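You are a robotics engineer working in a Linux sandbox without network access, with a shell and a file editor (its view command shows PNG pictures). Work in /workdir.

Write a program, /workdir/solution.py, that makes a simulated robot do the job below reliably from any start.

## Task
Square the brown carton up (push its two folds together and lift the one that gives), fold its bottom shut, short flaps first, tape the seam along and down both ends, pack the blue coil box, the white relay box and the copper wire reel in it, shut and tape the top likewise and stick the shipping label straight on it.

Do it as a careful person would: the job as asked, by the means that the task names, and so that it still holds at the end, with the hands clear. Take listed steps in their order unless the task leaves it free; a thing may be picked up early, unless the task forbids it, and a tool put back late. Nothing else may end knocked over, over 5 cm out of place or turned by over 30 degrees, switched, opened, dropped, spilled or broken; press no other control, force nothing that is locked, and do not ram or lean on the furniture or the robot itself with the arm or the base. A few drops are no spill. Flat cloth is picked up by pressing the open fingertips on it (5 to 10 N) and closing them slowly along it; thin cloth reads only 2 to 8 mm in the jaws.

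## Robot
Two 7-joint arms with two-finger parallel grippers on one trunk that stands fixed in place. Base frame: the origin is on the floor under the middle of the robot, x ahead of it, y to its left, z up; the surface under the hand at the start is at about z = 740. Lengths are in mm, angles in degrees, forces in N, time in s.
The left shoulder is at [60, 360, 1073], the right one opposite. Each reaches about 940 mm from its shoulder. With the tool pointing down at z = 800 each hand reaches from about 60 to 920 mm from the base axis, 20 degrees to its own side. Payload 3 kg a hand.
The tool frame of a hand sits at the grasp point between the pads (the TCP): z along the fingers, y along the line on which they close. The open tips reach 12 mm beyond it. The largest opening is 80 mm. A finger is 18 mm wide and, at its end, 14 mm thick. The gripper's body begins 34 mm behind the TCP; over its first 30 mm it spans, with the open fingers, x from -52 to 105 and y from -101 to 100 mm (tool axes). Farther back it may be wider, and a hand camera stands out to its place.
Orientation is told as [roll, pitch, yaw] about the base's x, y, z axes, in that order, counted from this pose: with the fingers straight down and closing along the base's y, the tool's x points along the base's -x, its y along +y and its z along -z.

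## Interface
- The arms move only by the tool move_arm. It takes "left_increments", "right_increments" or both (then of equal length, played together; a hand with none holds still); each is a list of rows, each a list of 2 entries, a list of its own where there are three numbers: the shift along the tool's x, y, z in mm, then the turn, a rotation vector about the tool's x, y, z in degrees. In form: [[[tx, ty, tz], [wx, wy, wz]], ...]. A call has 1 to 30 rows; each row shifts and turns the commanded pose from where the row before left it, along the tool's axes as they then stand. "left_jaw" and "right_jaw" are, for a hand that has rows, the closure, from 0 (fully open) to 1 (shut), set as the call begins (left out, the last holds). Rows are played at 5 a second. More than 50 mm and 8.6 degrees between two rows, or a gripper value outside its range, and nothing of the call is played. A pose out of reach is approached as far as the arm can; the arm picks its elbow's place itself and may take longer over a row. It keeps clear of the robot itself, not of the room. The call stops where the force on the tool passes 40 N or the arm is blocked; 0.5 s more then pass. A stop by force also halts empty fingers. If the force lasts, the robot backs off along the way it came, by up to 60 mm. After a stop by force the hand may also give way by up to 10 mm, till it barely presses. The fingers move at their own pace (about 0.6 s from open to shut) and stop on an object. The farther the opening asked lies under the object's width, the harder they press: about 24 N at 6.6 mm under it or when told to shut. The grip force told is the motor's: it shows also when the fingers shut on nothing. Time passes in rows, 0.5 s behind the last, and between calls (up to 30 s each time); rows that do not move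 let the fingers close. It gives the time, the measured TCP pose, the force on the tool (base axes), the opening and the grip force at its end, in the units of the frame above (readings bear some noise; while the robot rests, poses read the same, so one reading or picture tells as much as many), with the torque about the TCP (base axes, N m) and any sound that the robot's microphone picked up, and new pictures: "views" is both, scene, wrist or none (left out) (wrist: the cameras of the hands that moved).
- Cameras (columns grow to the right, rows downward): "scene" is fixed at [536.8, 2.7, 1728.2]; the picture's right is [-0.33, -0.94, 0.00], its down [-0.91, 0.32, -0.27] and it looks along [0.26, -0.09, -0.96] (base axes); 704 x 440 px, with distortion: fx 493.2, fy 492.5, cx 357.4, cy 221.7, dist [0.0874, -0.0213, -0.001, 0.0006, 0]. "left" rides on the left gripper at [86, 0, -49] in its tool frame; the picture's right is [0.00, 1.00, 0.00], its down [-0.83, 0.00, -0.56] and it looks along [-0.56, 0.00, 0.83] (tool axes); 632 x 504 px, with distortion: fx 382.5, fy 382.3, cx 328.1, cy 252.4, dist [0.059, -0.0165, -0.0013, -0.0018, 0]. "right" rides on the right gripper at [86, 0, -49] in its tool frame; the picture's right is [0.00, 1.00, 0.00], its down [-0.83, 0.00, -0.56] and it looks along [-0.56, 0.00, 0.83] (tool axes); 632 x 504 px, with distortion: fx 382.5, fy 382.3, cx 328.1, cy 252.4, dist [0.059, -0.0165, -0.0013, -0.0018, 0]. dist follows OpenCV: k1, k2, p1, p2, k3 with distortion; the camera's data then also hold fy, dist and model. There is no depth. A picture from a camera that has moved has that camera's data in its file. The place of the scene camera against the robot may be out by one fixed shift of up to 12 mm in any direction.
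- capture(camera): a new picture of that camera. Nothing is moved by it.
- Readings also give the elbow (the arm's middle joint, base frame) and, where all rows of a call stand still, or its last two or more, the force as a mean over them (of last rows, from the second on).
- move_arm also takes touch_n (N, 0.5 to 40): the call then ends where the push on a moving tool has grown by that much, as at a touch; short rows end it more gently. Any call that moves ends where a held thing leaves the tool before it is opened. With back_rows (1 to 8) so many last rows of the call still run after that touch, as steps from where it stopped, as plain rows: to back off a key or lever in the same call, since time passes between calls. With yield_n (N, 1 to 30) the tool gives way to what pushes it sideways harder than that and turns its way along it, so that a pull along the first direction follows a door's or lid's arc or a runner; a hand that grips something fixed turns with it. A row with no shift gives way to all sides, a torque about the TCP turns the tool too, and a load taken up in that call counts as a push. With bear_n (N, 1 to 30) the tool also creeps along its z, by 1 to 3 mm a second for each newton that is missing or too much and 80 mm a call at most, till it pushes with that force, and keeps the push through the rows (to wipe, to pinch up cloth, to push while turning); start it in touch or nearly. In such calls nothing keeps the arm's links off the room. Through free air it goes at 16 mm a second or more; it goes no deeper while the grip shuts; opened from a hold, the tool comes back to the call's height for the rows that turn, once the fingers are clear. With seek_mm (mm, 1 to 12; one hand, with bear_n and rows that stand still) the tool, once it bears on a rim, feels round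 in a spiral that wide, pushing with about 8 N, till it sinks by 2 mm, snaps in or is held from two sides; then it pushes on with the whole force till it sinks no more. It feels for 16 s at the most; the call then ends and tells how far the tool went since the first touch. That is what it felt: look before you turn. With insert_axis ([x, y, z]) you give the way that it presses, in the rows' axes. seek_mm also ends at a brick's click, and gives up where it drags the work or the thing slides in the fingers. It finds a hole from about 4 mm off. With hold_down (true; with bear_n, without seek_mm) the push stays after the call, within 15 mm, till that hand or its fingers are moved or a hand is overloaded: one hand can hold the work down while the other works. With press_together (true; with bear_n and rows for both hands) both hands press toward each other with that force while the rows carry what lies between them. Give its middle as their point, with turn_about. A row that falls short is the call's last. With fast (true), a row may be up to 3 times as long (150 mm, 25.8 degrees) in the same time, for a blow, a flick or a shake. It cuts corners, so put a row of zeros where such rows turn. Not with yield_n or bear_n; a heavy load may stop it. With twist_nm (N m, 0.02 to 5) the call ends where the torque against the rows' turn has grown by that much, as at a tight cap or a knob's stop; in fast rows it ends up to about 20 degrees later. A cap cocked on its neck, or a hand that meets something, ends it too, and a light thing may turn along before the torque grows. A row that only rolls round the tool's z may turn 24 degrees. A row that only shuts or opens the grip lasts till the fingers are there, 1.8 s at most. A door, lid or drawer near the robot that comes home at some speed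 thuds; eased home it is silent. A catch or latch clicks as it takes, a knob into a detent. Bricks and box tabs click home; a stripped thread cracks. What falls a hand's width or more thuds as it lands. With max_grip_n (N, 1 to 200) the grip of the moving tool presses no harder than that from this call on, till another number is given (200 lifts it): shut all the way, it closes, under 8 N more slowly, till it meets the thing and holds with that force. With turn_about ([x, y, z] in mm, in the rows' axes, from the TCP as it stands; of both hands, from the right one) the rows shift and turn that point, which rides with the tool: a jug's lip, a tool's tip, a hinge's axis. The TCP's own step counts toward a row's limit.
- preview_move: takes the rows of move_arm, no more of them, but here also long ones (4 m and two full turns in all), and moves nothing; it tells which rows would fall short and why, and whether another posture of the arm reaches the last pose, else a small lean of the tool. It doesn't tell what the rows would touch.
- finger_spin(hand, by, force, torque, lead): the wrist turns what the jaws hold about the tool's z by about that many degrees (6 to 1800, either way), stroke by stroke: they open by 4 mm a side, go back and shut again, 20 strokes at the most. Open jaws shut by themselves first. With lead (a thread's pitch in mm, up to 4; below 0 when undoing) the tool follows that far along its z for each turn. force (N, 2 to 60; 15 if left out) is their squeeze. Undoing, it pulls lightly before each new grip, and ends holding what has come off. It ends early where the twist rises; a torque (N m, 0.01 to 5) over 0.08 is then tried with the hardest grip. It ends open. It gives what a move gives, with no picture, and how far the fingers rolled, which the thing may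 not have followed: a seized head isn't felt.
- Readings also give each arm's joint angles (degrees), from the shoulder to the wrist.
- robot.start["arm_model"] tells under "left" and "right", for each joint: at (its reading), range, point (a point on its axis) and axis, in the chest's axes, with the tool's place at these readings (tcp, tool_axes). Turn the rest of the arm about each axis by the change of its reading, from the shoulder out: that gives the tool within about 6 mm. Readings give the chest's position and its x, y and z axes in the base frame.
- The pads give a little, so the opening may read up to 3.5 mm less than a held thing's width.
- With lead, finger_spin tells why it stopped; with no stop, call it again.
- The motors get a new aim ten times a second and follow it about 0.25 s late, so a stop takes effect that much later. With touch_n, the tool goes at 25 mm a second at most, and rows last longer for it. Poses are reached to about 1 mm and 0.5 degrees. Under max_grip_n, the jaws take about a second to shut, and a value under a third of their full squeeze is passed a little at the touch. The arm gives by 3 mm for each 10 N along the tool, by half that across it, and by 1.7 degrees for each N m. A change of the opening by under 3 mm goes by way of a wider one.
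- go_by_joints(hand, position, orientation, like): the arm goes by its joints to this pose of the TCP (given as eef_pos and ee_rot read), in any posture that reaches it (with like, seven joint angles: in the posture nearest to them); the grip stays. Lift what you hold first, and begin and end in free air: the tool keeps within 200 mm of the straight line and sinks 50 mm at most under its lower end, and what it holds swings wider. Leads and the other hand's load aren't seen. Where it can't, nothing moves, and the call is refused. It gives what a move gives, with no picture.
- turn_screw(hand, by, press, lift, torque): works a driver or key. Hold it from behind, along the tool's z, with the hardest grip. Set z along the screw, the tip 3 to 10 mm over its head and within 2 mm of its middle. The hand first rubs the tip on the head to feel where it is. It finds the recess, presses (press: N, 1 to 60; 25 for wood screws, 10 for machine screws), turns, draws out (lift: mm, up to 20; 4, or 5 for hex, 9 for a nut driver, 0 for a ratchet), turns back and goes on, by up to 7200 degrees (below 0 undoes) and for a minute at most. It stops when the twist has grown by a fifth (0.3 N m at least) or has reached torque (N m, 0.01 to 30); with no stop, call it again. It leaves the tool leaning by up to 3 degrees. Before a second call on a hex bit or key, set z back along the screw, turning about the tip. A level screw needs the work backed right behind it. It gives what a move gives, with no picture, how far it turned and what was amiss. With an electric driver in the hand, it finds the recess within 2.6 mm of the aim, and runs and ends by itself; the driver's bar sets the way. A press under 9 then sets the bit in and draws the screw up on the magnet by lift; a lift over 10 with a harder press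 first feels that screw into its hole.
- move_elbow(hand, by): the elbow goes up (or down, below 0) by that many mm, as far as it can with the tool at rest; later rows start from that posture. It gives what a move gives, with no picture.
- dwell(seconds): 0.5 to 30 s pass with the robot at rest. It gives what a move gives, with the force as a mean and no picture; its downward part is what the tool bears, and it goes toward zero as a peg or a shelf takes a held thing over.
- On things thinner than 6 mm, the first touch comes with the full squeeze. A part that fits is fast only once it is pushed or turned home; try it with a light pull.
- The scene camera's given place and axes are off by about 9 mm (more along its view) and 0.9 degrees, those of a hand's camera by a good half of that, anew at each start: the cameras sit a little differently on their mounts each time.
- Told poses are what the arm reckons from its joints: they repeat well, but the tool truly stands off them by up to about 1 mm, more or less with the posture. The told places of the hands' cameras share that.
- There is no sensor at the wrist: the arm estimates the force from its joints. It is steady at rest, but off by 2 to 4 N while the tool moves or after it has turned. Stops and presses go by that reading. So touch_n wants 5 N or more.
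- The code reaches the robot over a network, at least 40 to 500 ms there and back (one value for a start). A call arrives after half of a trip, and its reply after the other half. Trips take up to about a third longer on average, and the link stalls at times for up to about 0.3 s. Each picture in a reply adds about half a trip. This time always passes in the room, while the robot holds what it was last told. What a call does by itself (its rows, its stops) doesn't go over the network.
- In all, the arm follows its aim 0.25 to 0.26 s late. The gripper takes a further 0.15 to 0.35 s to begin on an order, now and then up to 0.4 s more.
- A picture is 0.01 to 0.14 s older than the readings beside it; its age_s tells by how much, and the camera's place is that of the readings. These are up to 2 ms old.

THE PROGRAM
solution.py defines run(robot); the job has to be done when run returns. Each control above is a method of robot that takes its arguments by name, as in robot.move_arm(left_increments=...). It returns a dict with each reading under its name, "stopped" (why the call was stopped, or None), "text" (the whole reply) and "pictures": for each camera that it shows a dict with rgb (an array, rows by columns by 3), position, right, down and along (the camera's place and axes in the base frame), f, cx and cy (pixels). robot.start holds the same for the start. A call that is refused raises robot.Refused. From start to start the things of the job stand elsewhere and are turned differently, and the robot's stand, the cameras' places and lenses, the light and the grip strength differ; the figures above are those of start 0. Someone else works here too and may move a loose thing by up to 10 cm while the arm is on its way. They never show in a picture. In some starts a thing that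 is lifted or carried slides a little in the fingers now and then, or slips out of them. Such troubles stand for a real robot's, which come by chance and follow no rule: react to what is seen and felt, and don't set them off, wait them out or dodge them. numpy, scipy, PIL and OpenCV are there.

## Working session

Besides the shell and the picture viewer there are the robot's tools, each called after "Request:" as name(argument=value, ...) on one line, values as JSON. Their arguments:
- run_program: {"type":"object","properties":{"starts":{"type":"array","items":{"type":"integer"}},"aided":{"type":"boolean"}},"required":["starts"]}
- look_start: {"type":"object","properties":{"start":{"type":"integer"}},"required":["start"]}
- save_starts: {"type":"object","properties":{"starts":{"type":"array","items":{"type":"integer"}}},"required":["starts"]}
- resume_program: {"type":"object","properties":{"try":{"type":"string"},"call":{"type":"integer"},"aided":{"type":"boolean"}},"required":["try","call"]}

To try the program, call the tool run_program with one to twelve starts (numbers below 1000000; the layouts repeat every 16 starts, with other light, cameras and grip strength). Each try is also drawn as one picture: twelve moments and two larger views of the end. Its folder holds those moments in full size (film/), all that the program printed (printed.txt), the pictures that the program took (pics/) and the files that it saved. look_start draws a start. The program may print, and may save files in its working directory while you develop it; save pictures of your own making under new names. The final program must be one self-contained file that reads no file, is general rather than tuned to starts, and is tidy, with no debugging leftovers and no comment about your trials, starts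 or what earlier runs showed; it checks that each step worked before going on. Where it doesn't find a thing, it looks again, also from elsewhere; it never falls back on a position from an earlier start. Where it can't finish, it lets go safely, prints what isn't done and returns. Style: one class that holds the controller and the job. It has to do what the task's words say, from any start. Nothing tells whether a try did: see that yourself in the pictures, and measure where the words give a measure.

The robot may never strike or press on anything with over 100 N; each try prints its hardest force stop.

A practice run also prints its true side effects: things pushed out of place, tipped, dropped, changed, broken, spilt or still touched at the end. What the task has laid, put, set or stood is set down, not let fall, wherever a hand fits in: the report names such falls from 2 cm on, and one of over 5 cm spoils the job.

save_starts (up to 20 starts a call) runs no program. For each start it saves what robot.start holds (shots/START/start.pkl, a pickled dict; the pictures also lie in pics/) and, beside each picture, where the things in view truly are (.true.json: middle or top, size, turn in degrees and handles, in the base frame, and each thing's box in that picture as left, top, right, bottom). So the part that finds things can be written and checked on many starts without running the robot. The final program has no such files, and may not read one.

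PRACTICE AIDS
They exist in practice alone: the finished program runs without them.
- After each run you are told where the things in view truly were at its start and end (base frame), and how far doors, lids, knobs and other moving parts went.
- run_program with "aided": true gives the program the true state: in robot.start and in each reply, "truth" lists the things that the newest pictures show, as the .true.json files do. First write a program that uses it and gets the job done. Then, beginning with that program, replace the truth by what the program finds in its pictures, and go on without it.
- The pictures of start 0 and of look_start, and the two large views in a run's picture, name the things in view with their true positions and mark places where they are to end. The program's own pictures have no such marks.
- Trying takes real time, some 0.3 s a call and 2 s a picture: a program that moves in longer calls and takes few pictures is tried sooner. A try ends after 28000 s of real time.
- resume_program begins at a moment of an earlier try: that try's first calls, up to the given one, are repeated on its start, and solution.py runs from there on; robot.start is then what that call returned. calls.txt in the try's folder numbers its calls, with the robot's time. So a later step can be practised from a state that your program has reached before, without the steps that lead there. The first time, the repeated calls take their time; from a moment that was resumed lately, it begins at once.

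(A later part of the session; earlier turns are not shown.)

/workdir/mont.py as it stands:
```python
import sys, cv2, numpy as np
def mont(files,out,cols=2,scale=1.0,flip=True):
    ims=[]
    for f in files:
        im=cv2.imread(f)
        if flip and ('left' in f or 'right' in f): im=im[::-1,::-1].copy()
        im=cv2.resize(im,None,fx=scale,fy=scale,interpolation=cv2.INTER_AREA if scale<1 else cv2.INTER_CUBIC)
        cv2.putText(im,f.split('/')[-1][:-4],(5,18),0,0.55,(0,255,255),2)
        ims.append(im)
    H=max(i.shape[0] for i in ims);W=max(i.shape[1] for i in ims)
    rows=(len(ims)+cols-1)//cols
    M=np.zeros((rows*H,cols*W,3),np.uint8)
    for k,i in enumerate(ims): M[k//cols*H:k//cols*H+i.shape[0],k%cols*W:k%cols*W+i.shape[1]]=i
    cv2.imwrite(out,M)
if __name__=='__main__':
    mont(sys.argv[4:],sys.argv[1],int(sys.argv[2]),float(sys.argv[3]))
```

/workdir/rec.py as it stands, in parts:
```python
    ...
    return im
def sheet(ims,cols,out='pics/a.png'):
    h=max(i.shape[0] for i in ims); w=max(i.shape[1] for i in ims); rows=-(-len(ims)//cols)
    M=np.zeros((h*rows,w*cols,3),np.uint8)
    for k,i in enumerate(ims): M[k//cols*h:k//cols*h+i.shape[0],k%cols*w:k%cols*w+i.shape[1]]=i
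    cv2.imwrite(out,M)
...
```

View /workdir/runs/085_start90/film.png

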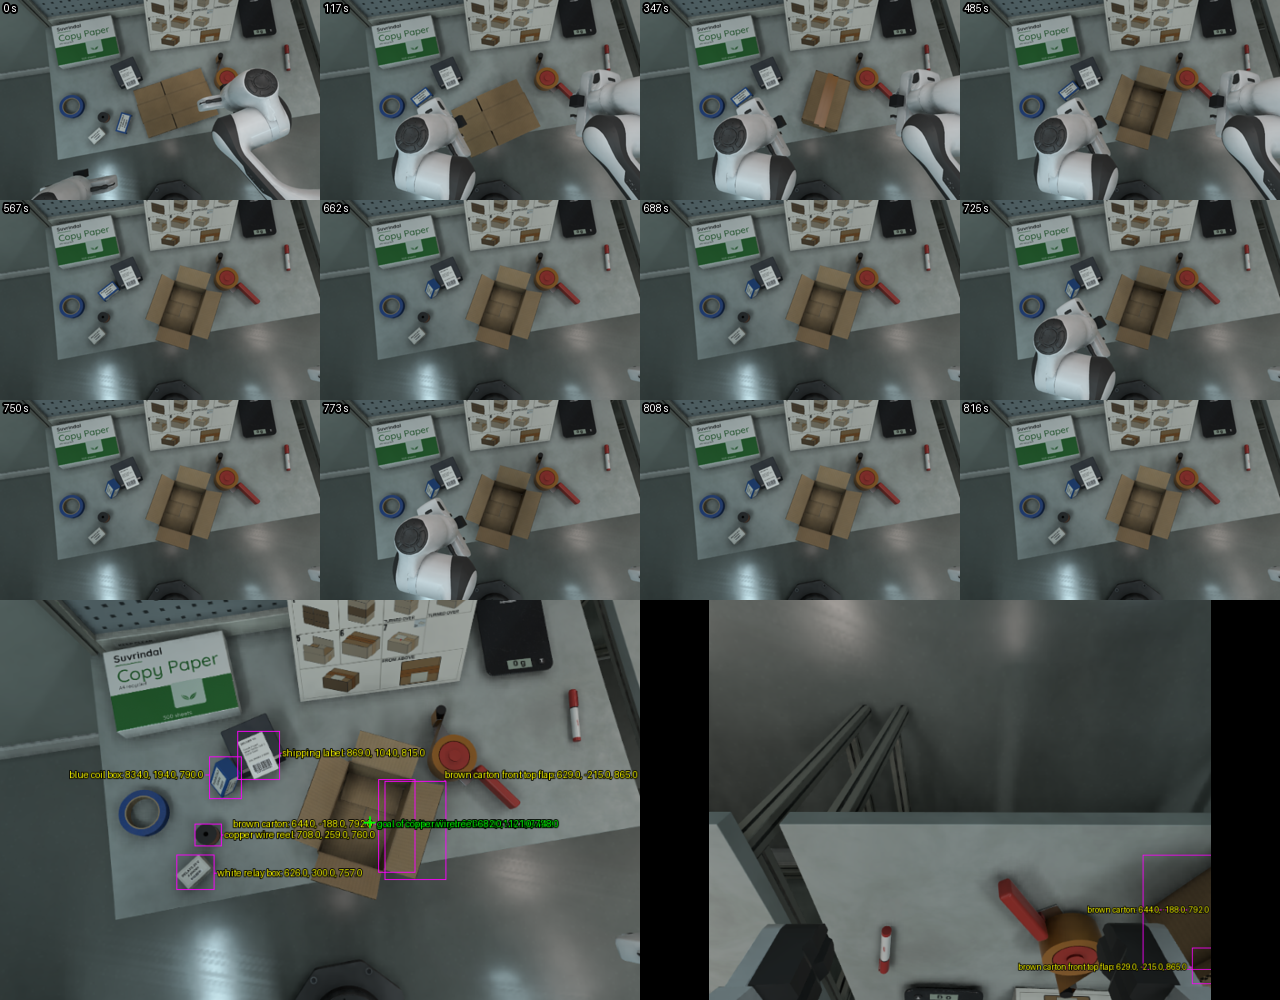

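View /workdir/runs/085_start91/film.png

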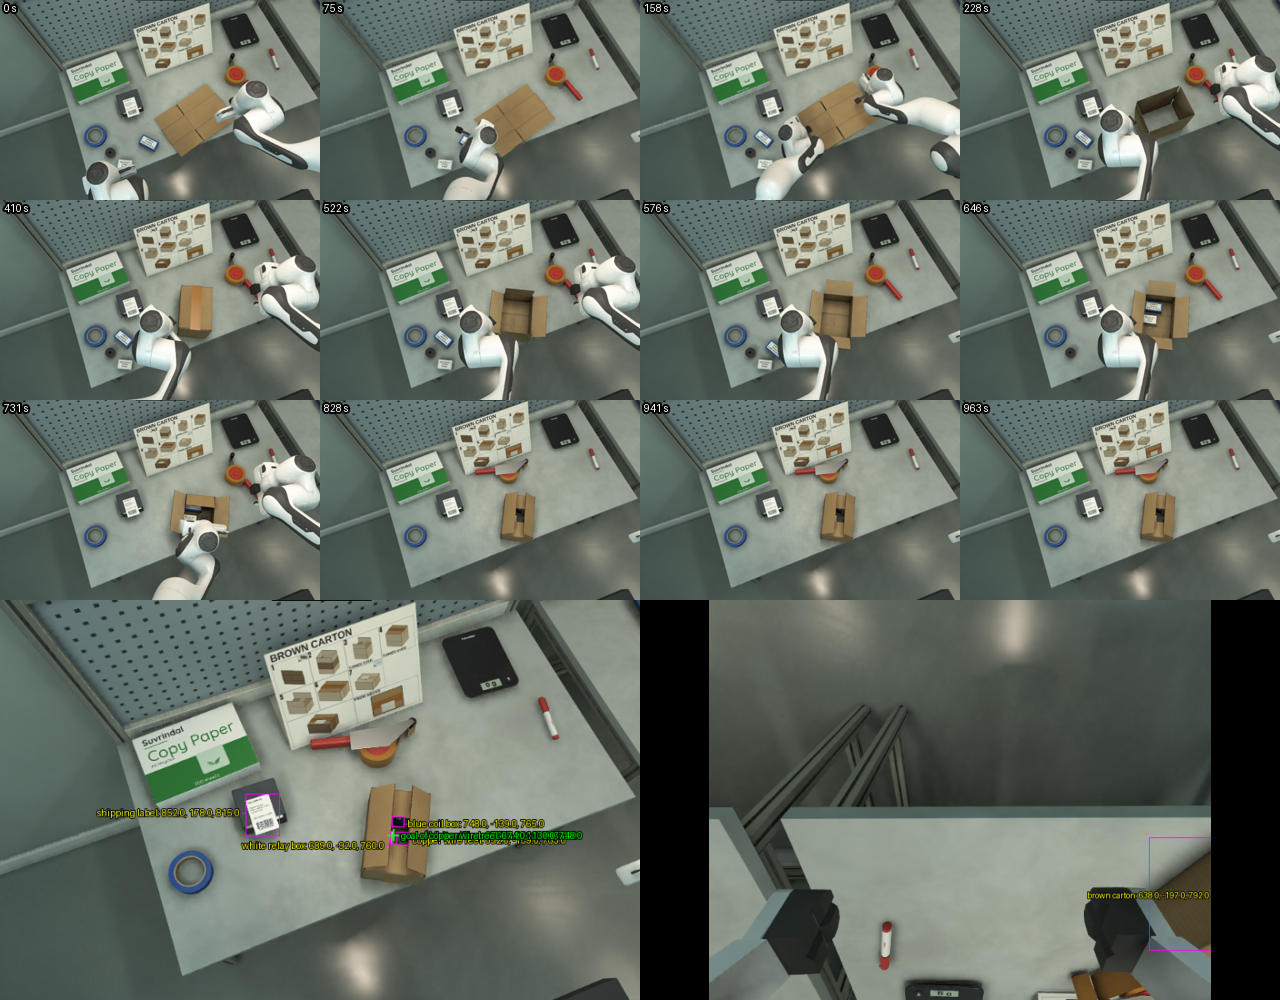

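```bash
cd /workdir; cat src/4_plan.py; ls runs/085_start91/pics | tail -24 | grep png | tr '\n' ' '
```

```text
    # ------------------------------------------------------------ planning

    def solids(self, *names):
        return [prism(placed(solid, self.places[name])) for name in names for solid in self.forms[name].solids]

    def obstacles(self, *but):
        """All that stands on the table, except the carton and the things named."""
        return self.clutter + self.solids(*(name for name in self.places if name not in but))

    def carton_solid(self, state=None, stance=None):
        state = self.carton if state is None else state
        return prism(carton_plates(state, stance or self.stance).reshape(-1, 3))

    def tumble_room(self, tumble, start, end):
        """The points that the hands sweep in a turn of the carton, and their spare reach."""
        pairs = [tumbling(tumble, start, end, progress, 0, press)
                 for progress, press in ((0, -18), (0.5, 0), (1, -18))]
        spare = min(spare_reach(hand, pose) for pair in pairs for hand, pose in zip(HANDS, pair))
        return hand_points([pose for pair in pairs for pose in pair], 44), spare

    def opening_room(self, site):
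        """The points that carton and hands sweep from here until it stands, and the spare reach."""
        flat = block((-128, 128), (-262, 112), (0,), 20)
        overfolded = block((-128, 128), (0,), (0, 106), 20) @ np.array([X, Y, Y + Z]) + 112 * Y
        left = [at_left_fold(site, 0, 12, 1), at_left_fold(site, 24, 20, 8), at_left_fold(site, 24, 45, 12)]
        right = [at_right_fold(site, 0, -12, 6), astride_fold(site, 133, 0)]
        hands, spare = self.tumble_room(STAND_UP, site, standing_place(site))
        points = [placed(flat, self.carton[:3] + (site - self.carton[:3]) * k) for k in (0.25, 0.5, 0.75, 1)]
        points += [placed(overfolded, site), hand_points(left + right, 56), hands]
        return np.vstack(points), min(spare, *(spare_reach("left", pose) for pose in left),
                                      *(spare_reach("right", pose) for pose in right))

    def working_room(self):
        """The points that carton and hands sweep low over the table once it stands."""
        footprints = [placed(disc(radius, 0), place) for radius in (50, 100, 145)
                      for place in (WORK, TURNING, standing_place(self.site))]
        return np.vstack([*footprints, *(self.tumble_room(tumble, TURNING, TURNING)[0]
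                                         for tumble in (ONTO_END, ONTO_BOTTOM))])

    def choose_site(self):
        """Where to open the carton: in reach, clear of what stays, and with few goods in the way."""
        fixed, goods = self.obstacles(*GOODS), [self.solids(name) for name in GOODS]

        def cost(site):
            points, spare = self.opening_room(site)
            return (30 * max(0, 20 - clearance(points[points[:, 2] < TABLE + 60], fixed))
                    + 30 * max(0, 20 - spare) + 60 * sum(clearance(points, good) < 15 for good in goods)
                    + abs(site - vec(680, -150, 5)) @ vec(0.8, 0.2, 2))

        sites = product(np.arange(self.table[0][0] + 70, 711, 20), range(-260, 1, 15), (0, 8, 16))
        return min((vec(*site) for site in sites), key=cost)

    def site_aside(self):
        """The farthest place to the right to which the open carton can be led."""
        body, obstacles = block((-LONG, LONG), (-SHORT, SHORT), (0,), 15), self.obstacles()

        def room(site):
            poses = [self.leading(site, -60, radius) for radius in (58, 110)]
            return min(clearance(placed(body, site), obstacles), hand_room("right", poses, 56, obstacles))

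        sites = [WORK - distance * Y for distance in (130, 110, 90, 70, 50)]
        return max(sites, key=lambda site: min(room(site), 10))

    def grasp_pose(self, name, place, grasp):
        form = self.forms[name]
        ahead = axes(wrap(place[2], grasp.heading, min(form.period, 180)))[0]
        middle = placed(vec(form.grip, 0, form.size[2] - grasp.depth), place)
        return at_tip(middle + ahead * grasp.shift, leaning(-ahead, grasp.lean))

    def grasp_room(self, name, place, grasp, obstacles):
        """The room that a hand has on its way to a grasp; negative if it can't get there."""
        pose = self.grasp_pose(name, place, grasp)
        poses = [pose, shifted(pose, -50 * pose[1][:, 2]), shifted(pose, -HOVER * pose[1][:, 2]),
                 shifted(pose, 60 * Z)]
        return hand_room(grasp.hand, poses, grasp.opening, obstacles)

    def grasps(self, name, place, ways, obstacles):
        """The possible grasps of these ways (hand, lean, shift, depth), the best first."""
        headings = place[2] + np.arange(0, 360, np.clip(self.forms[name].period, 15, 180))
        itself = [prism(placed(solid, place)) for solid in self.forms[name].solids]
        rated = []
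        for (hand, lean, shift, depth), heading in product(ways, headings):
            grasp = SimpleNamespace(hand=hand, lean=lean, shift=shift, depth=depth, heading=heading,
                                    opening=self.forms[name].size[1] + 22)
            room = self.grasp_room(name, place, grasp, obstacles)
            pose = self.grasp_pose(name, place, grasp)
            if room > 4 and clearance(pose[0] + np.vstack(hand_parts(80, 18)[4:]) @ pose[1].T, itself) > 2:
                rated.append((min(room, 15) - abs(lean) / 3 - abs(wrist_roll(hand, pose) + 45) / 30
                              - 10 * (hand == "right"), grasp))
        return [grasp for _, grasp in sorted(rated, key=lambda pair: -pair[0])]

    def packing_obstacles(self, name):
        """What will stand round a good when its turn comes to be packed."""
        cartons = [vec(*WORK, 90, -62, -62, -62, -62)] + [self.carton] * (self.stance == "upright")
        return (self.obstacles(*GOODS[:GOODS.index(name) + 1])
                + [self.carton_solid(state, "upright") for state in cartons])

    def packing_grasps(self, name, place, obstacles=None):
        return self.grasps(name, place, [("left", *PACKING[name][:3])],
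                           obstacles or self.packing_obstacles(name))

    def moving_grasps(self, name, place, obstacles, hands=HANDS):
        near_end = (self.forms[name].size[0] / 2 - 20) * (name != REEL)
        ways = [(hand, lean, shift, 14) for hand in (["right"] if name == GUN else hands)
                for lean, shift in ((0, 0), (-15, 0), (-30, 0), (-35, near_end), (-50, 1.25 * near_end))]
        return self.grasps(name, place, ways, obstacles)

    def free_room(self, name, places, obstacles):
        """How far a thing at each of these places keeps from all else; negative if at the table's edge."""
        points = np.array([placed(self.forms[name].footprint, place) for place in places])
        inside = np.minimum(points[..., :2] - self.table[0], self.table[1] - points[..., :2]).min(axis=2)
        return np.minimum(distances(points, obstacles), 10 * (inside - 16)).min(axis=1)

    def settled(self, name, place, keep_free, later, margin=0):
        """Whether a good stands out of the way on the left; given what stands `later`, fit to pack."""
        if clearance(keep_free, [prism(placed(self.forms[name].solids[0], place))]) < 12 + margin:
            return False
        return place[1] > 60 if later is None else any(
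            self.grasp_room(name, place, grasp, later) > 3 + margin
            for grasp in self.packing_grasps(name, place, later))

    def plan_shift(self, name, keep_free, anchor, to_pack, beyond=-60):
        """A spot, and the grasps here and there, that bring a good on toward packing, or None.

        The spot is out of the way, fit for packing if that is asked, and as near to the anchor as can be;
        or else it is one where the left hand can take over.
        """
        start, thing = self.places[name], self.forms[name]
        obstacles, later = self.obstacles(name) + [self.carton_solid()], self.packing_obstacles(name)
        grasps = self.moving_grasps(name, start, obstacles)
        kinds = [next(grasp for grasp in grasps if (grasp.hand, grasp.lean) == kind)
                 for kind in dict.fromkeys((grasp.hand, grasp.lean) for grasp in grasps)]
        if not grasps:
            return None
        spots = [vec(*spot) for spot in product(range(600, 860, 15), np.arange(beyond, 400, 15),
                                                range(0, thing.period, 30))]
        spots.sort(key=lambda spot: np.linalg.norm(spot[:2] - anchor)
                   + abs(wrap(spot[2] - start[2], 0, thing.period)) / 6)
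        rooms = self.free_room(name, spots, obstacles) if spots else []

        def for_good(spot):
            return self.settled(name, spot, keep_free, later if to_pack else None, 6)

        def for_now(spot):
            return (all(grasp.hand == "right" for grasp in grasps)
                    and self.moving_grasps(name, spot, obstacles, ["left"]))

        for suits, options, (least, most) in product(
                (for_good, for_now), (kinds[:2], kinds[2:]), ((30, np.inf), (14, 30))):
            for spot in (spot for spot, room in zip(spots, rooms)
                         if options and least < room <= most and suits(spot)):
                turns = spot[2] + np.arange(0, 360, max(thing.period, 15))
                for grasp in options:
                    for heading in sorted(turns, key=lambda heading: abs(wrap(heading - grasp.heading))):
                        setting = SimpleNamespace(**{**vars(grasp), "heading": heading})
                        if self.grasp_room(name, spot, setting, obstacles) > 9:
                            return spot, grasp, setting
        return None

    def nudging(self, place, hand, lean, roll, press):
        """Shut fingertips on top of a thing; the hand leans toward its shoulder."""
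        point = placed(vec(*press), place)
        rotation = leaning(axes(azimuth(point - shoulder(hand)))[0], -lean) @ turn(Z, -HANDS[hand] * roll)
        return at_tip(point + Z * (abs(rotation[2, :2]) @ (9, 14)), rotation)

    def plan_nudge(self, name):
        """A near place to slide a thing to, where it can be gripped, and the hand's way; or None."""
        start, obstacles = self.places[name], self.obstacles(name) + [self.carton_solid()]
        if self.moving_grasps(name, start, obstacles):
            return None
        least = min(8, self.free_room(name, [start], obstacles)[0] - 2)
        ways = list(product(HANDS, (0, 20, 35, 45), (180, 90, 270, 45, 20, 0), self.forms[name].presses))
        for distance, heading in product((40, 60, 80, 110, 150, 200, 260), range(0, 360, 20)):
            path = [start + axes(heading)[0] * distance * share for share in (0, 0.25, 0.5, 0.75, 1)]
            if (self.free_room(name, path, obstacles).min() > least
                    and all(self.moving_grasps(name, place, obstacles) for place in path[-2:])):
                for way in sorted(ways, key=lambda way: way[1]):
                    if hand_room(way[0], [self.nudging(place, *way) for place in path[::2]], 4, obstacles) > 3:
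                        return path[-1], way
        return None

    def plan_topple(self, start, obstacles):
        """A hand and its rising stroke that push the gun off its edge, to where there is room."""
        def cost(side):
            area = placed(block((20, 160), (-150 * side, -30 * side), (0,)), start)
            return (np.linalg.norm(area.mean(axis=0) - on_table((720, -520)))
                    - 20 * min(10, clearance(area, obstacles)) - 40 * side * self.forms[GUN].facing)

        for side, lean, hand, roll in product(sorted((1, -1), key=cost), (0, 20, 35), HANDS, range(0, 360, 30)):
            stroke = [self.nudging(start, hand, lean, roll, (67, side * y, z)) for y, z in ((55, 62), (-25, 112))]
            if min(hand_room(hand, stroke, 4, obstacles), hand_room(hand, stroke[:1], 4, self.solids(GUN))) > 4:
                return hand, stroke
        raise RuntimeError("the gun can't be reached where it stands")

    def plan_return(self):
        """The next move that brings the gun, face up, toward its own place."""
        start, obstacles = self.places[GUN], self.obstacles(GUN) + [self.carton_solid()]
        if self.forms[GUN].facing:
            return self.topple, *self.plan_topple(start, obstacles)
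        grasps = self.moving_grasps(GUN, start, obstacles)
        if not grasps and (plan := self.plan_nudge(GUN)):
            return self.nudge, *plan
        face_down = self.forms[GUN].grip != 0
        for offset in product((0, -40), (0, 50, 100), (0, -15, -30, -45)):
            spot = self.gun_home + offset
            if clearance(placed(FORMS[GUN][0].footprint, spot), obstacles) < 10 * any(offset):
                continue
            for grasp in grasps:
                setting = SimpleNamespace(**vars(grasp))
                setting.heading += spot[2] - start[2] + 180 * face_down
                setting.lean *= not face_down
                if (self.grasp_room(GUN, spot, setting, obstacles) > 4
                        and wrist_roll("right", self.grasp_pose(GUN, spot, setting)) > -182):
                    return self.turn_face_up if face_down else self.shift, spot, grasp, setting
        raise RuntimeError("the gun can't be gripped where it lies")

    def plan_move(self, names, keep_free, anchor, to_pack):
        """The next move for one of these goods, or for another one in their way; or None."""
        names = sorted(names, key=lambda name: np.linalg.norm(self.places[name][:2] - anchor))
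        for name in names:
            if plan := self.plan_shift(name, keep_free, anchor, name in to_pack):
                return self.shift, name, *plan
        for name in names:
            if plan := self.plan_nudge(name):
                return self.nudge, name, *plan
        for name in (name for name in GOODS if name in self.places and name not in names):
            if plan := self.plan_shift(name, keep_free, anchor, name in to_pack, self.places[name][1] + 25):
                return self.shift, name, *plan
        return None

    def plan_moves(self, goods, keep_free):
        """The shortest sequence found that settles these goods, or None.

        If need be, only the first of them is made fit to pack.
        """
        real, best = self.places, None
        for to_pack, anchor in product((goods, goods[:1]), ((660, 270), (600, 400), (780, 220), (600, 200))):
            self.places, moves = dict(real), []
            while len(moves) < (4 + 4 * (len(to_pack) == 1) if best is None else len(best) - 1) + 1:
                names = [name for name in goods if not self.settled(
                    name, self.places[name], keep_free, self.packing_obstacles(name) if name in to_pack else None)]
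                move = names and self.plan_move(names, keep_free, anchor, to_pack)
                if not move:
                    best = best if names else moves
                    break
                moves.append(move)
                self.places[move[1]] = move[2]
            if best is not None and (len(best) < 3 or anchor == (600, 200)):
                break
        self.places = real
        return best

294_right.png 297_scene.png 298_right.png 301_scene.png 302_right.png 305_scene.png 306_right.png 309_scene.png 310_right.png 313_scene.png 314_right.png 317_scene.png 
```

```bash
cd /workdir; sed -n 1,260p src/1_head.py
```

```text
"""Erect a carton, tape its bottom, pack three goods, tape its top and label it.

Lengths are in mm and angles in degrees, in the robot's base frame. A pose is a pair
(position, rotation matrix); a place on the table is an array (x, y, yaw). Round the
standing carton, s runs along the seam away from the robot and w across it to the left.
"""

from functools import lru_cache
from itertools import product
from types import SimpleNamespace

import cv2
import numpy as np
from scipy.spatial import ConvexHull
from scipy.spatial.transform import Rotation

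X, Y, Z = np.eye(3)
HANDS = {"left": 1, "right": -1}
TOOL_DOWN = np.diag([-1.0, 1.0, -1.0])
TABLE = 740.4
HOVER = 115.0  # how far back from a grasp the hand stops to look

# Places that suit the arms' reach: for working on the carton, and for turning it between the hands.
WORK = np.array([680.0, -120.0, -28.0])
TURNING = np.array([660.0, -135.0, 0.0])

# Carton: half the inner length and width, card thickness, flap length, half wall heights.
LONG, SHORT, CARD, FLAP, LONG_WALL, SHORT_WALL = 110.0, 75.0, 3.5, 76.0, 50.5, 47.0
FAR, LEFT, NEAR, RIGHT = 4, 5, 6, 7  # a carton's state: x, y, yaw, corner angle, these flaps
MIDDLE = {"bottom up": 866.5, "upright": 792.5, "on end": 853.9}

BLUE, WHITE, REEL = "blue coil box", "white relay box", "copper wire reel"
GUN, LABEL = "tape gun", "shipping label"


# ---------------------------------------------------------------- geometry

def vec(*values):
    return np.array(values, float)


def unit(v):
    return v / np.linalg.norm(v)


def sin(angle):
    return np.sin(np.radians(angle))


def cos(angle):
    return np.cos(np.radians(angle))


def wrap(angle, middle=0.0, period=360.0):
    """The angle equal to this one, modulo the period, that is nearest to the middle."""
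    return (angle - middle + period / 2) % period - period / 2 + middle


def azimuth(v):
    return np.degrees(np.arctan2(v[1], v[0]))


def axes(yaw):
    """The level directions ahead and to the left at this yaw."""
    return vec(cos(yaw), sin(yaw), 0), vec(-sin(yaw), cos(yaw), 0)


def turn(axis, angle):
    return Rotation.from_rotvec(axis * np.radians(angle)).as_matrix()


def frame(z, x):
    """The tool rotation with the fingers along z and the camera on the side of x."""
    z = unit(z)
    x = unit(x - z * (x @ z))
    return np.column_stack([x, np.cross(z, x), z])


def leaning(side, lean):
    """Fingers down, camera on this side, the hand leaning that way by so many degrees."""
    return frame(-Z * cos(lean) - side * sin(lean), side)


def at_tip(point, rotation, x=0.0, y=0.0):
    """The pose that puts this spot of the fingers' end on the point."""
    return point - rotation @ vec(x, y, 12), rotation


def shifted(pose, shift):
    return pose[0] + shift, pose[1]


def looking(eye, target):
    """The pose of a hand whose camera stands at the eye and looks at the target."""
    along = unit(target - eye)
    side = -unit(vec(along[0], along[1], 0))
    rotation = leaning(side, np.degrees(np.arccos(-along[2])) - 34)
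    return eye - rotation @ vec(86, 0, -49), rotation


def on_table(place, height=0.0):
    return vec(place[0], place[1], TABLE + height)


def placed(points, place):
    return points @ np.array([*axes(place[2]), Z]) + on_table(place)


def block(x, y, z, spacing=np.inf):
    """Corners of a block with these ranges, or a lattice of points through it."""
    ranges = [np.linspace(r[0], r[-1], len(r) + int((r[-1] - r[0]) / spacing)) for r in (x, y, z)]
    return np.array(list(product(*ranges)))


def level_grid(middle, half, cell):
    rows, columns = np.mgrid[-half[0]:half[0] + 1, -half[1]:half[1] + 1]
    return middle + cell * np.dstack([rows, columns, 0 * rows])


def plate(length, width, *heights):
    return block((-length / 2, length / 2), (-width / 2, width / 2), heights)


def disc(radius, *heights, x=0.0, y=0.0):
    return np.array([(x + radius * cos(a), y + radius * sin(a), height)
                     for height in heights for a in range(0, 360, 15)])


def prism(points):
    """An obstacle: the upright prism round these points, up to the highest of them."""
    return ConvexHull(points[:, :2]).equations, points[:, 2].max()


def distances(points, obstacles):
    least = np.full(points.shape[:-1], np.inf)
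    for sides, top in obstacles:
        beside = (points[..., :2] @ sides[:, :2].T + sides[:, 2]).max(axis=-1)
        least = np.minimum(least, np.maximum(beside, points[..., 2] - top))
    return least


def clearance(points, obstacles):
    return distances(points, obstacles).min()


@lru_cache(maxsize=64)
def hand_parts(opening, spacing=np.inf):
    """Blocks of the gripper in its tool frame: four of the fingers, body, plug, camera, wrist."""
    gap = opening / 2
    finger = [block((-9, 9), (gap, gap + 14), (-9, 12), spacing),
              block((-11, 11), (gap, gap + 24), (-34, -9), spacing)]
    return [*finger, *(part * vec(1, -1, 1) for part in finger),
            block((-31, 31), (-101, 101), (-100, -34), spacing),
            block((-52, -31), (-11, 11), (-100, -45), spacing),
            block((70, 105), (-22, 22), (-70, -34), spacing),
            block((-45, 45), (-45, 45), (-240, -100), 2 * spacing)]


def hand_points(poses, opening):
    points = np.vstack(hand_parts(opening, 18))
    return np.vstack([position + points @ rotation.T for position, rotation in poses])


def hand_room(hand, poses, opening, obstacles):
    """How far a hand keeps from the obstacles and the end of its reach; negative if it can't get there."""
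    spare = min(spare_reach(hand, pose) for pose in poses) + 5
    if spare < 0 or not all(-202 < wrist_roll(hand, pose) < 111 for pose in poses):
        return -1.0
    points = hand_points(poses, opening)
    points = points[points[:, 2] < max(top for _, top in obstacles) + 25]
    return min(spare, clearance(points, obstacles), points[:, 2].min() - TABLE + 5)


def shoulder(hand):
    return vec(60, 360 * HANDS[hand], 1073)


def spare_reach(hand, pose):
    """How much farther the wrist could stretch at this pose."""
    fingers = pose[1][:, 2]
    arm = pose[0] - 210 * fingers - shoulder(hand)
    along = arm @ fingers
    return 719 - np.hypot(along, np.linalg.norm(arm - along * fingers) - 88)


def within_reach(hand, pose, spare=10):
    """This pose in free air, drawn in toward the shoulder as far as need be."""
    while spare_reach(hand, pose) < spare:
        pose = shifted(pose, 4 * unit((shoulder(hand) - pose[0]) * vec(1, 1, 0)))
    return pose


def wrist_roll(hand, pose):
    """About the angle of the last joint, which turns from -209 to 119; the arms mirror each other."""
    return wrap(HANDS[hand] * (azimuth(pose[1][:, 1]) - 90 - azimuth(pose[0] - shoulder(hand))), -45)


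def tracks_along(paths, step, degrees, rest):
    """Each hand's poses row by row along its path, all passing their waypoints together."""
    length = max(map(len, paths.values()))
    paths = {hand: path + path[-1:] * (length - len(path)) for hand, path in paths.items()}
    tracks = {hand: path[:1] for hand, path in paths.items()}
    for leg in range(1, length):
        legs = {hand: vec(*increments(path[leg - 1:leg + 1])[0]) for hand, path in paths.items()}
        count = int(np.ceil(max(max(np.linalg.norm(shift) / step, np.linalg.norm(spin) / degrees)
                                for shift, spin in legs.values()) - 1e-6))
        for (hand, (shift, spin)), row in product(legs.items(), range(1, count + 1)):
            position, rotation = paths[hand][leg - 1]
            share = row / count
            pose = position + rotation @ shift * share, rotation @ turn(spin, share)
            tracks[hand].append(within_reach(hand, pose, 4) if row < count else pose)
    return {hand: track + track[-1:] * max(rest, len(track) == 1) for hand, track in tracks.items()}


def increments(poses):
    """The shift and the turn from each pose to the next, in the tool's axes."""
    return [[(a[1].T @ (b[0] - a[0])).tolist(), Rotation.from_matrix(a[1].T @ b[1]).as_rotvec(True).tolist()]
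            for a, b in zip(poses, poses[1:])]


def solve(residuals, start, prior, spread, noise):
    """Robust Gauss-Newton steps on residuals in pixels, with a Gaussian prior."""
    x = start.copy()
    for _ in range(3):
        r = residuals(x)
        slope = np.column_stack([(residuals(x + step) - r) / 0.01 for step in 0.01 * np.eye(len(x))])
        weighted = slope.T / (1 + (r / noise) ** 2) / 4
        x -= np.linalg.solve(weighted @ slope + np.diag(spread ** -2.0),
                             weighted @ r + (x - prior) / spread ** 2)
    return x


def ramp(value, low, high):
    return np.clip((value - low) / (high - low), 0, 1)


# ---------------------------------------------------------------- poses at the carton

def at_left_fold(site, lean, out, up):
    """The left fingers as a stop at the left fold of the lying carton."""
    w = axes(site[2])[1]
    return at_tip(on_table(site, up) + w * (LONG + out), leaning(w, lean), x=-9)


def at_right_fold(site, angle, press, up=0.0):
    """The right fingers pushing at the right fold, as it rises about the lower wall's edge."""
    w = axes(site[2])[1]
    out = LONG + 2 * SHORT * cos(angle) + CARD * sin(angle) - press
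    return at_tip(on_table(site, 2 * SHORT * sin(angle) - 5 + up) - w * out,
                  leaning(w, np.interp(angle, [0, 30], [5, 0])), x=9)


def astride_fold(site, angle, press, aside=0.0):
    """The right jaws, 50 mm open, astride the risen fold and pressing it toward its hinge."""
    u, w = axes(site[2])
    lean = np.interp(angle, [90, 150], [15, 0])
    drop = 50 * sin(lean)
    if angle < 90 - lean:
        aside += drop * sin(lean) / cos(lean) - CARD * sin(angle)
    else:
```

```bash
cd /workdir; sed -n 300,449p src/1_head.py; sed -n 175,246p src/3_vision.py
```

```text
    if angle < -lean:
        edge = hinge + along * FLAP + face * CARD
        return at_tip(edge + rotation[:, 2] * (FLAP - radius) + out * (gap + 2), rotation, x=-9)
    return at_tip(hinge + along * radius + face * (CARD + gap), rotation,
                  x=9 if face @ rotation[:, 0] < 0 else -9)


def inside_flap(hinge, out, angle, radius, lean, gap=0.0):
    """Fingertips on the inner face of a flap."""
    along, face = Z * cos(angle) - out * sin(angle), out * cos(angle) + Z * sin(angle)
    return at_tip(hinge + along * radius - face * gap, leaning(out, lean), x=9)


def rolling(top, yaw, along, height, slope, pitch, press):
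    """The right hand's pose that presses the gun's roller on a point of the seam's line.

    The surface there faces `slope` degrees from up toward +s; the gun points `pitch` degrees
    down. `press` is about the force, by which the arm and the gun in the jaws give way.
    """
    s, w = axes(yaw)
    normal = s * sin(slope) + Z * cos(slope)
    ahead, back = s * cos(pitch) - Z * sin(pitch), s * sin(pitch) + Z * cos(pitch)
    roller = top + s * along + Z * height + 12 * normal - press * (0.4 * normal + back * (back @ normal))
    return roller - 178 * ahead + 36 * back, frame(w, -ahead)


# ---------------------------------------------------------------- models

def carton_plates(state, stance):
    """The corners of the carton's four walls and eight flaps, for a state and a stance.

    Lying, its place is that of the wall on the table; else that of its middle.
    """
    across = SHORT * vec(cos(state[3]), sin(state[3]), 0)
    corners = np.array([LONG * X - across, LONG * X + across, across - LONG * X, -LONG * X - across])
    along = np.roll(corners, -1, axis=0) - corners
    along /= np.linalg.norm(along, axis=1, keepdims=True)
    out = np.cross(along, Z)
    ends = np.stack([corners, np.roll(corners, -1, axis=0)], axis=1)
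    rim = np.outer([SHORT_WALL, LONG_WALL] * 2, Z)

    def slabs(ends, span, thickness):
        steps = np.stack([0 * span, span, thickness, span + thickness], axis=1)
        return (ends[:, :, None] + steps[:, None]).reshape(4, 8, 3)

    plates = [slabs(ends - rim[:, None], 2 * rim, CARD * out)]
    lower = np.full(4, 0.0 if stance in ("lying", "bottom up") else 90.0)
    for up, angles in ((1, state[4:8, None]), (-1, lower[:, None])):
        face = out * cos(angles) + up * Z * sin(angles)
        hinge = (ends + (up * rim + CARD / 2 * (out - face))[:, None]
                 + 3 * np.stack([along, -along], axis=1))
        plates.append(slabs(hinge, FLAP * (up * Z * cos(angles) - out * sin(angles)), CARD * face))
    plates = np.concatenate(plates)
    if stance == "lying":
        return placed((plates + across) @ np.array([-Y, Z, -X]) + CARD * Z, state)
    if stance == "on end":
        plates = plates @ np.array([-Z, Y, X])
    return placed(plates + (MIDDLE[stance] - TABLE) * Z, state)


def form_of(size, zones, margin, parts, feature, solids=None, period=180, grip=0, presses=None, facing=0):
    """One way in which a thing may lie.

    `size` is that of the part to grip, which is `grip` ahead of its place. `zones` are areas of
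    one tone each, painted in order inside a `margin`. The outline of `parts` is an edge in
    `feature`. `solids` are obstacles, and `presses` are spots on it to slide it by. A thing that
    stands on edge is `facing` to its left (1) or right (-1).
    """
    solids = solids or [plate(*size[:2], 0, size[2])]
    rims = [solid[ConvexHull(solid[:, :2]).vertices] * (1, 1, 0) for solid in solids]
    footprint = np.vstack([np.vstack(np.linspace(rim, np.roll(rim, 1, axis=0), 2 + 24 // len(rim))[1:])
                           for rim in rims])
    return SimpleNamespace(size=size, zones=zones, margin=margin, parts=parts, feature=feature,
                           solids=solids, period=period, grip=grip, footprint=footprint,
                           presses=presses or [(0, 0, size[2])], facing=facing)


def plain_box(colour, *size):
    """A box that has fallen so that its printed top isn't up."""
    top, whole = plate(*size), plate(*size[:2], 0, size[2])
    if colour == "white":
        return form_of(size, [("white", top)], "table", [top], "bright")
    return form_of(size, [("any", whole), ("blue", top)], "not blue", [whole], "blue")


def gun_on_edge(facing, pitch):
    """The gun standing on edge, with its handle rising from the table at this pitch."""
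    def stood(points):
        return (points + vec(116, -10 * facing, 0)) @ turn(X, 90 * facing) @ turn(Y, pitch) - 116 * X

    roll, roller = stood(disc(50, -24, 24, x=74, y=26.5)), stood(disc(14, -26, 26, x=178, y=-36))
    handle, hub = stood(block((-116, -2), (-10, 10), (-13, 13))), stood(disc(38, 26, x=74, y=26.5))
    return form_of((40, 26, 30), [("card", roll), ("card", roller), ("any", hub), ("red", handle)], "not red",
                   [handle], "red", [handle, roll, roller], period=360, facing=facing)


# The forms of each thing, the usual one first. The gun's place is that of the grip on its handle;
# its second form is face down. The label's yaw points from its free end into the feeder.
FORMS = {
    BLUE: [form_of((95, 52, 36), [("blue", plate(95, 52, 36)), ("light", plate(80, 38, 36))], "not blue",
                   [plate(80, 38, 36)], "not blue"),
           plain_box("blue", 95, 36, 52), plain_box("blue", 95, 52, 36)],
    WHITE: [form_of((70, 45, 34), [("white", plate(70, 45, 34)), ("print", plate(48, 26, 34))], "table",
                    [plate(70, 45, 34)], "bright"),
            plain_box("white", 70, 34, 45), plain_box("white", 70, 45, 34)],
    REEL: [form_of((50, 50, 40), [("dark", disc(25, 40))], "not dark",
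                   [disc(25, 40)], "dark", [disc(25, 0, 40)], period=1),
           form_of((50, 40, 50), [("any", plate(50, 40, 5, 45)), ("card", plate(26, 20, 45))], "not card",
                   [disc(23, -17, 17)[:, [0, 2, 1]] + 25 * Z], "card")],
    GUN: [form_of((40, 22.5, 30.6),
                  [("card", disc(52, 52, x=74, y=26.5)), ("red", disc(35, 53, x=74, y=26.5)),
                   ("red", block((-110, 8), (-10, 10), (43,)))], "not red",
                  [disc(35.5, 53, x=74, y=26.5), block((-116, 14), (-10, 10), (15, 42))], "red",
                  [disc(54, 0, 58, x=74, y=26.5), block((-116, 30), (-11, 40), (0, 44)),
                   block((110, 192), (-50, 10), (0, 58))], period=360, presses=[(0, 0, 42), (74, 26, 56), (-90, 0, 28)]),
          form_of((40, 22.5, 20),
                  [("card", disc(50, 10, 56, x=72, y=-26.5)), ("any", block((-5, 185), (-45, 30), (60,))),
                   ("red", block((-110, -8), (-9, 9), (10, 30)))], "not red",
                  [block((-116, -2), (-10, 10), (-13, 13)) @ turn(Y, 5) + 24 * Z], "red",
                  [disc(54, 0, 64, x=74, y=-26.5), block((-116, 0), (-11, 11), (0, 35)),
                   block((-6, 30), (-40, 11), (0, 58)), block((110, 192), (-10, 50), (0, 72))], period=360, grip=-95,
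                  presses=[(60, -18, 60), (-30, 0, 36), (-90, 0, 30)]),
          gun_on_edge(1, 21), gun_on_edge(-1, 7.5)],
    LABEL: [form_of((100, 64, 75),
                    [("dark", block((-14, 92), (-58, 58), (74.6,))), ("light", plate(100, 64, 74.6))], "any",
                    [plate(100, 64, 74.6)], "bright",
                    [block((-26, 96), (-61, 61), (0, 75)), plate(100, 64, 0, 75)], period=360)],
}

# How each good is packed: the hand's lean, the grip's shift from the middle and its depth, the
# fingers' place (s, w) in the carton, their lean along the seam, and the good's height at release.
PACKING = {BLUE: (20, 30, 12, (60, 50), 27, 12.4), WHITE: (20, 15, 12, (-6, 50), 0, 12.6),
           REEL: (-33, 0, 16, (-6, -35), 0, 7.6)}
GOODS = tuple(PACKING)

# The gun's handle and its roll of tape, in the frame of the hand that holds it.
HELD_GUN = block((-14, 90), (-10.5, 10.5), (-13.4, -5)), disc(53, -24, 24, x=-74, y=26.5)

# Edge features: weights on (warmth, redness, brightness), their range, the least step.
FEATURES = {
    "card": ((1, 0, 0), 0.05, 0.45, 0.15),
    "not card": ((-1, 0, 0), -0.45, -0.05, 0.15),
    "blue": ((-1, 0, 0), 0.05, 0.8, 0.2),
    "not blue": ((1, 0, 0), -0.8, -0.05, 0.2),
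    "red": ((0, 1, 0), 0.4, 0.9, 0.15),
    "bright": ((0, 0, 1), -1.0, 1.5, 0.06),
    "dark": ((-1, 0, -1), -0.5, 1.4, 0.2),
}


        """How many pixels the parts' outline lies off the edges found."""
        pairs, share, spots, normals = found
        corners = np.vstack(list(parts))
        points = corners[pairs[:, 0]] * (1 - share) + corners[pairs[:, 1]] * share
        return ((self.project(picture, points, mount)[0] - spots) * normals).sum(axis=1)

    def refine(self, model, feature, guess, spread, pictures, leeways=(6, 3)):
        """Fit a model's outline to the pictures.

        Returns its parameters, the share of its outline that fits, and the edges found.
        """
        state, share, finds = guess, 0.0, []
        for leeway in leeways:
            looks = [(picture, *self.edges(picture, model(state), feature, leeway)) for picture in pictures]
            finds = [(picture, found) for picture, _, found in looks if found and len(found[0])]
            if not finds:
                return guess, 0.0, []

            def residuals(state):
                parts = model(state)
                return np.concatenate([self.misfit(picture, parts, found) for picture, found in finds])

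            state = solve(residuals, state, guess, spread, 0.5 + leeway / 5)
            share = (abs(residuals(state)) < 2.5).sum() / (sum(count for _, count, _ in looks) + 5)
        return state, share, finds

    # ------------------------------------------------------------ finding things

    def spot(self, name, form, picture, near=None, span=125):
        """A thing's place in this form and the edges that show it, near a place or anywhere; else None."""
        def zones(place):
            return [(tone, [placed(area, place)]) for tone, area in form.zones]

        def model(place):
            return [placed(part, place) for part in form.parts]

        def closer_look(place, leeway=12):
            yaws = place[2] + (np.arange(-8, 9, 2) if form.period > 1 and leeway else np.zeros(1))
            score, place = self.search(zones, form.margin, place[:2], leeway, yaws, [picture], 1.5)
            spread = vec(10, 10, 6 if form.period > 1 else 0.01)
            place, share, finds = self.refine(model, form.feature, place, spread, [picture], (4, 2))
            place = vec(*place[:2], wrap(place[2], 0, form.period))
            return SimpleNamespace(form=form, place=place, model=model, finds=finds, score=score,
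                                   share=share * (score > (0.2 if near is None else 0.12)))

        yaws = np.arange(0, form.period, 10)
        if near is None:
            taken = self.obstacles(name)
            picture = self.without_carton(picture)
            tiles = [tile for tile in product((650, 850, 1000)[:2 + (name == GUN)], range(-760, 400, 230))
                     if self.sample(picture, level_grid(on_table(tile), (2, 2), 50))[1].any()]
            peaks = [self.search(zones, form.margin, vec(*tile), (102, 117), yaws, [picture],
                                 3.0 if name in GOODS else 4.0, taken)
                     for tile in tiles]
        else:
            peaks = [self.search(zones, form.margin, near[:2], span, yaws + near[2], [picture], 3.0)]
        peaks.sort(key=lambda peak: -peak[0])
        sights = [closer_look(place) for score, place in peaks[:2] if score > 0.1]
        if near is not None and sights and sights[0].share < 0.8:
            sights += [closer_look(near), closer_look(near, 0)]
        return max((sight for sight in sights if sight.share > 0.4), default=None,
                   key=lambda sight: sight.share + sight.score * (near is None))

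    def without_carton(self, picture):
        """The picture with the standing carton marked as unseen."""
        picture = SimpleNamespace(**{**vars(picture), "seen": picture.seen.copy()})
        for part in carton_plates(self.carton, self.stance) if self.stance != "lying" else ():
            pixels, depth = self.project(picture, part)
            if depth.min() > 15:
                cv2.fillConvexPoly(picture.seen, cv2.convexHull(np.int32(pixels)), 0)
        return picture
```

```bash
cd /workdir; cat > /tmp/m.py <<'EOF'
import sys,cv2,numpy as np
run=sys.argv[1]; cols=int(sys.argv[2]); sc=float(sys.argv[3])
ims=[]
for n in sys.argv[4:]:
    im=cv2.imread(f'runs/{run}/pics/{n}.png')
    c=np.zeros((504,704,3),np.uint8); c[:im.shape[0],:im.shape[1]]=im
    c=cv2.resize(c,None,fx=sc,fy=sc); cv2.putText(c,n,(5,18),0,0.6,(0,255,255),2); ims.append(c)
while len(ims)%cols: ims.append(ims[0]*0)
cv2.imwrite('pics/a.png',np.vstack([np.hstack(ims[i:i+cols]) for i in range(0,len(ims),cols)]))
EOF
cp /tmp/m.py mont.py; ls runs/085_start90/pics | grep png | sed -n '95,200p' | tr '\n' ' '; echo; ls runs/085_start91/pics | grep png | tail -24 | tr '\n' ' '; ./py mont.py 085_start91 2 0.9 314_right 317_scene
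```

```text
197_scene.png 198_scene.png 199_left.png 199_right.png 199_scene.png 201_left.png 201_right.png 201_scene.png 202_scene.png 203_left.png 204_left.png 213_left.png 216_left.png 216_right.png 216_scene.png 217_scene.png 218_left.png 218_right.png 218_scene.png 219_scene.png 220_left.png 221_left.png 230_left.png 233_left.png 233_right.png 233_scene.png 234_scene.png 235_left.png 235_right.png 235_scene.png 236_scene.png 237_left.png 238_left.png 247_left.png 250_left.png 250_right.png 250_scene.png 251_scene.png 252_left.png 252_right.png 252_scene.png 253_scene.png 254_left.png 255_left.png 262_left.png 262_right.png 262_scene.png 263_scene.png 264_left.png 265_scene.png 266_right.png 267_scene.png 268_right.png 269_scene.png 270_left.png 271_scene.png 272_right.png 273_scene.png 274_scene.png 275_left.png 277_scene.png 278_left.png 279_scene.png 280_right.png 281_scene.png 282_right.png 283_scene.png 284_left.png 285_scene.png 286_right.png 287_scene.png 290_left.png 290_right.png 290_scene.png 291_scene.png 292_left.png 294_scene.png 295_left.png 296_scene.png 297_right.png 298_scene.png 299_right.png 300_scene.png 301_left.png 302_scene.png 303_right.png 304_scene.png 307_left.png 307_right.png 307_scene.png 308_scene.png 309_left.png 311_scene.png 312_left.png 313_scene.png 314_right.png 315_scene.png 316_right.png 317_scene.png 318_left.png 319_scene.png 320_right.png 321_scene.png 324_scene.png 
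261_scene.png 266_right.png 266_scene.png 271_left.png 271_scene.png 274_right.png 274_scene.png 276_right.png 281_right.png 287_scene.png 288_right.png 293_scene.png 294_right.png 297_scene.png 298_right.png 301_scene.png 302_right.png 305_scene.png 306_right.png 309_scene.png 310_right.png 313_scene.png 314_right.png 317_scene.png 
```

View /workdir/pics/a.png

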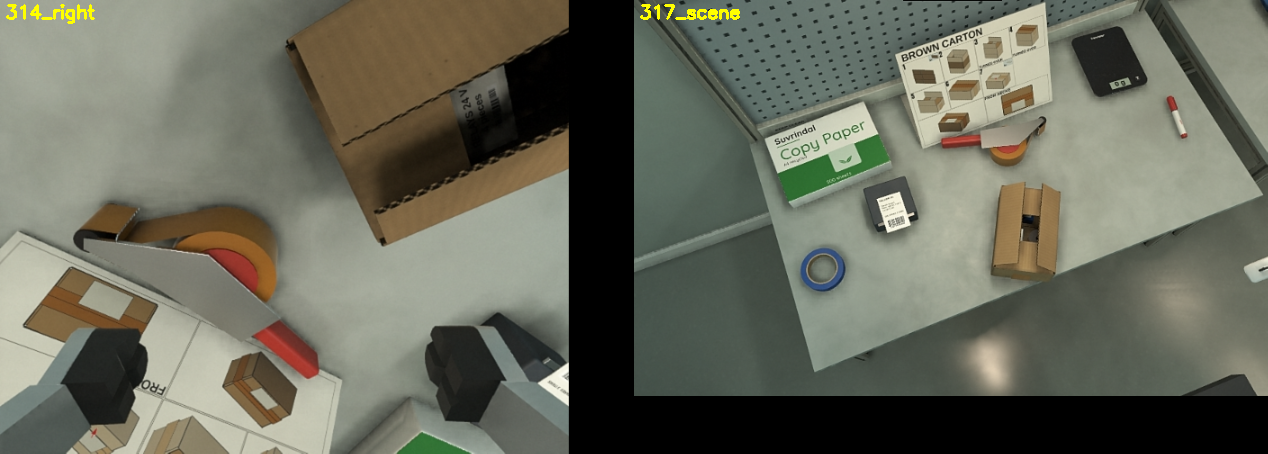

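```bash
cd /workdir; ./py mont.py 085_start90 4 0.5 202_scene 203_left 204_left 213_left 217_scene 220_left 221_left 230_left 237_left 238_left 247_left 254_left 255_left 263_scene 275_left 292_left; sed -n 188,215p runs/085_start90/calls.txt | tr '\n' ';'; sed -n 247,477p src/3_vision.py | grep -n "def " 
```

```text
188 509.9 s move_arm;189 511.8 s move_arm;190 513.6 s move_arm;191 514.9 s move_arm;192 516.2 s move_arm;193 517.0 s move_arm;194 519.6 s move_arm;195 524.1 s move_arm;196 528.2 s move_arm;197 532.2 s move_arm;198 535.1 s move_arm;199 536.6 s move_arm;200 539.2 s move_arm;201 541.0 s move_arm;202 543.0 s move_arm;203 546.0 s move_arm;204 546.9 s move_arm;205 550.7 s move_arm;206 552.3 s move_arm;207 554.3 s move_arm;208 556.3 s move_arm;209 557.7 s move_arm;210 558.7 s move_arm;211 561.4 s move_arm;212 566.7 s move_arm;213 571.0 s move_arm;214 575.2 s move_arm;215 578.2 s move_arm;1:    def recognise(self, name, forms, pictures, least, *near):
10:    def spot_carton(self, pictures, stance, guess, span=125, swing=15):
12:        def model(state):
15:        def zones(place):
31:    def scan(self, stance, state, indices, angles, pictures):
36:        def cover(index, angle):
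54:    def find_carton(self):
75:    def view_carton(self):
83:    def carton_now(self):
88:    def gun_seat(self):
92:        def model(state):
103:    def tape_cover(self, start, along, length, normal):
118:    def contents(self):
124:    def seek(self, name, least=0.5):
141:    def find(self, name):
145:    def survey(self):
169:    def calibrate(self, pictures):
183:            def residuals(x):
200:    def map_table(self, pictures):
209:        def edge(strips):
```

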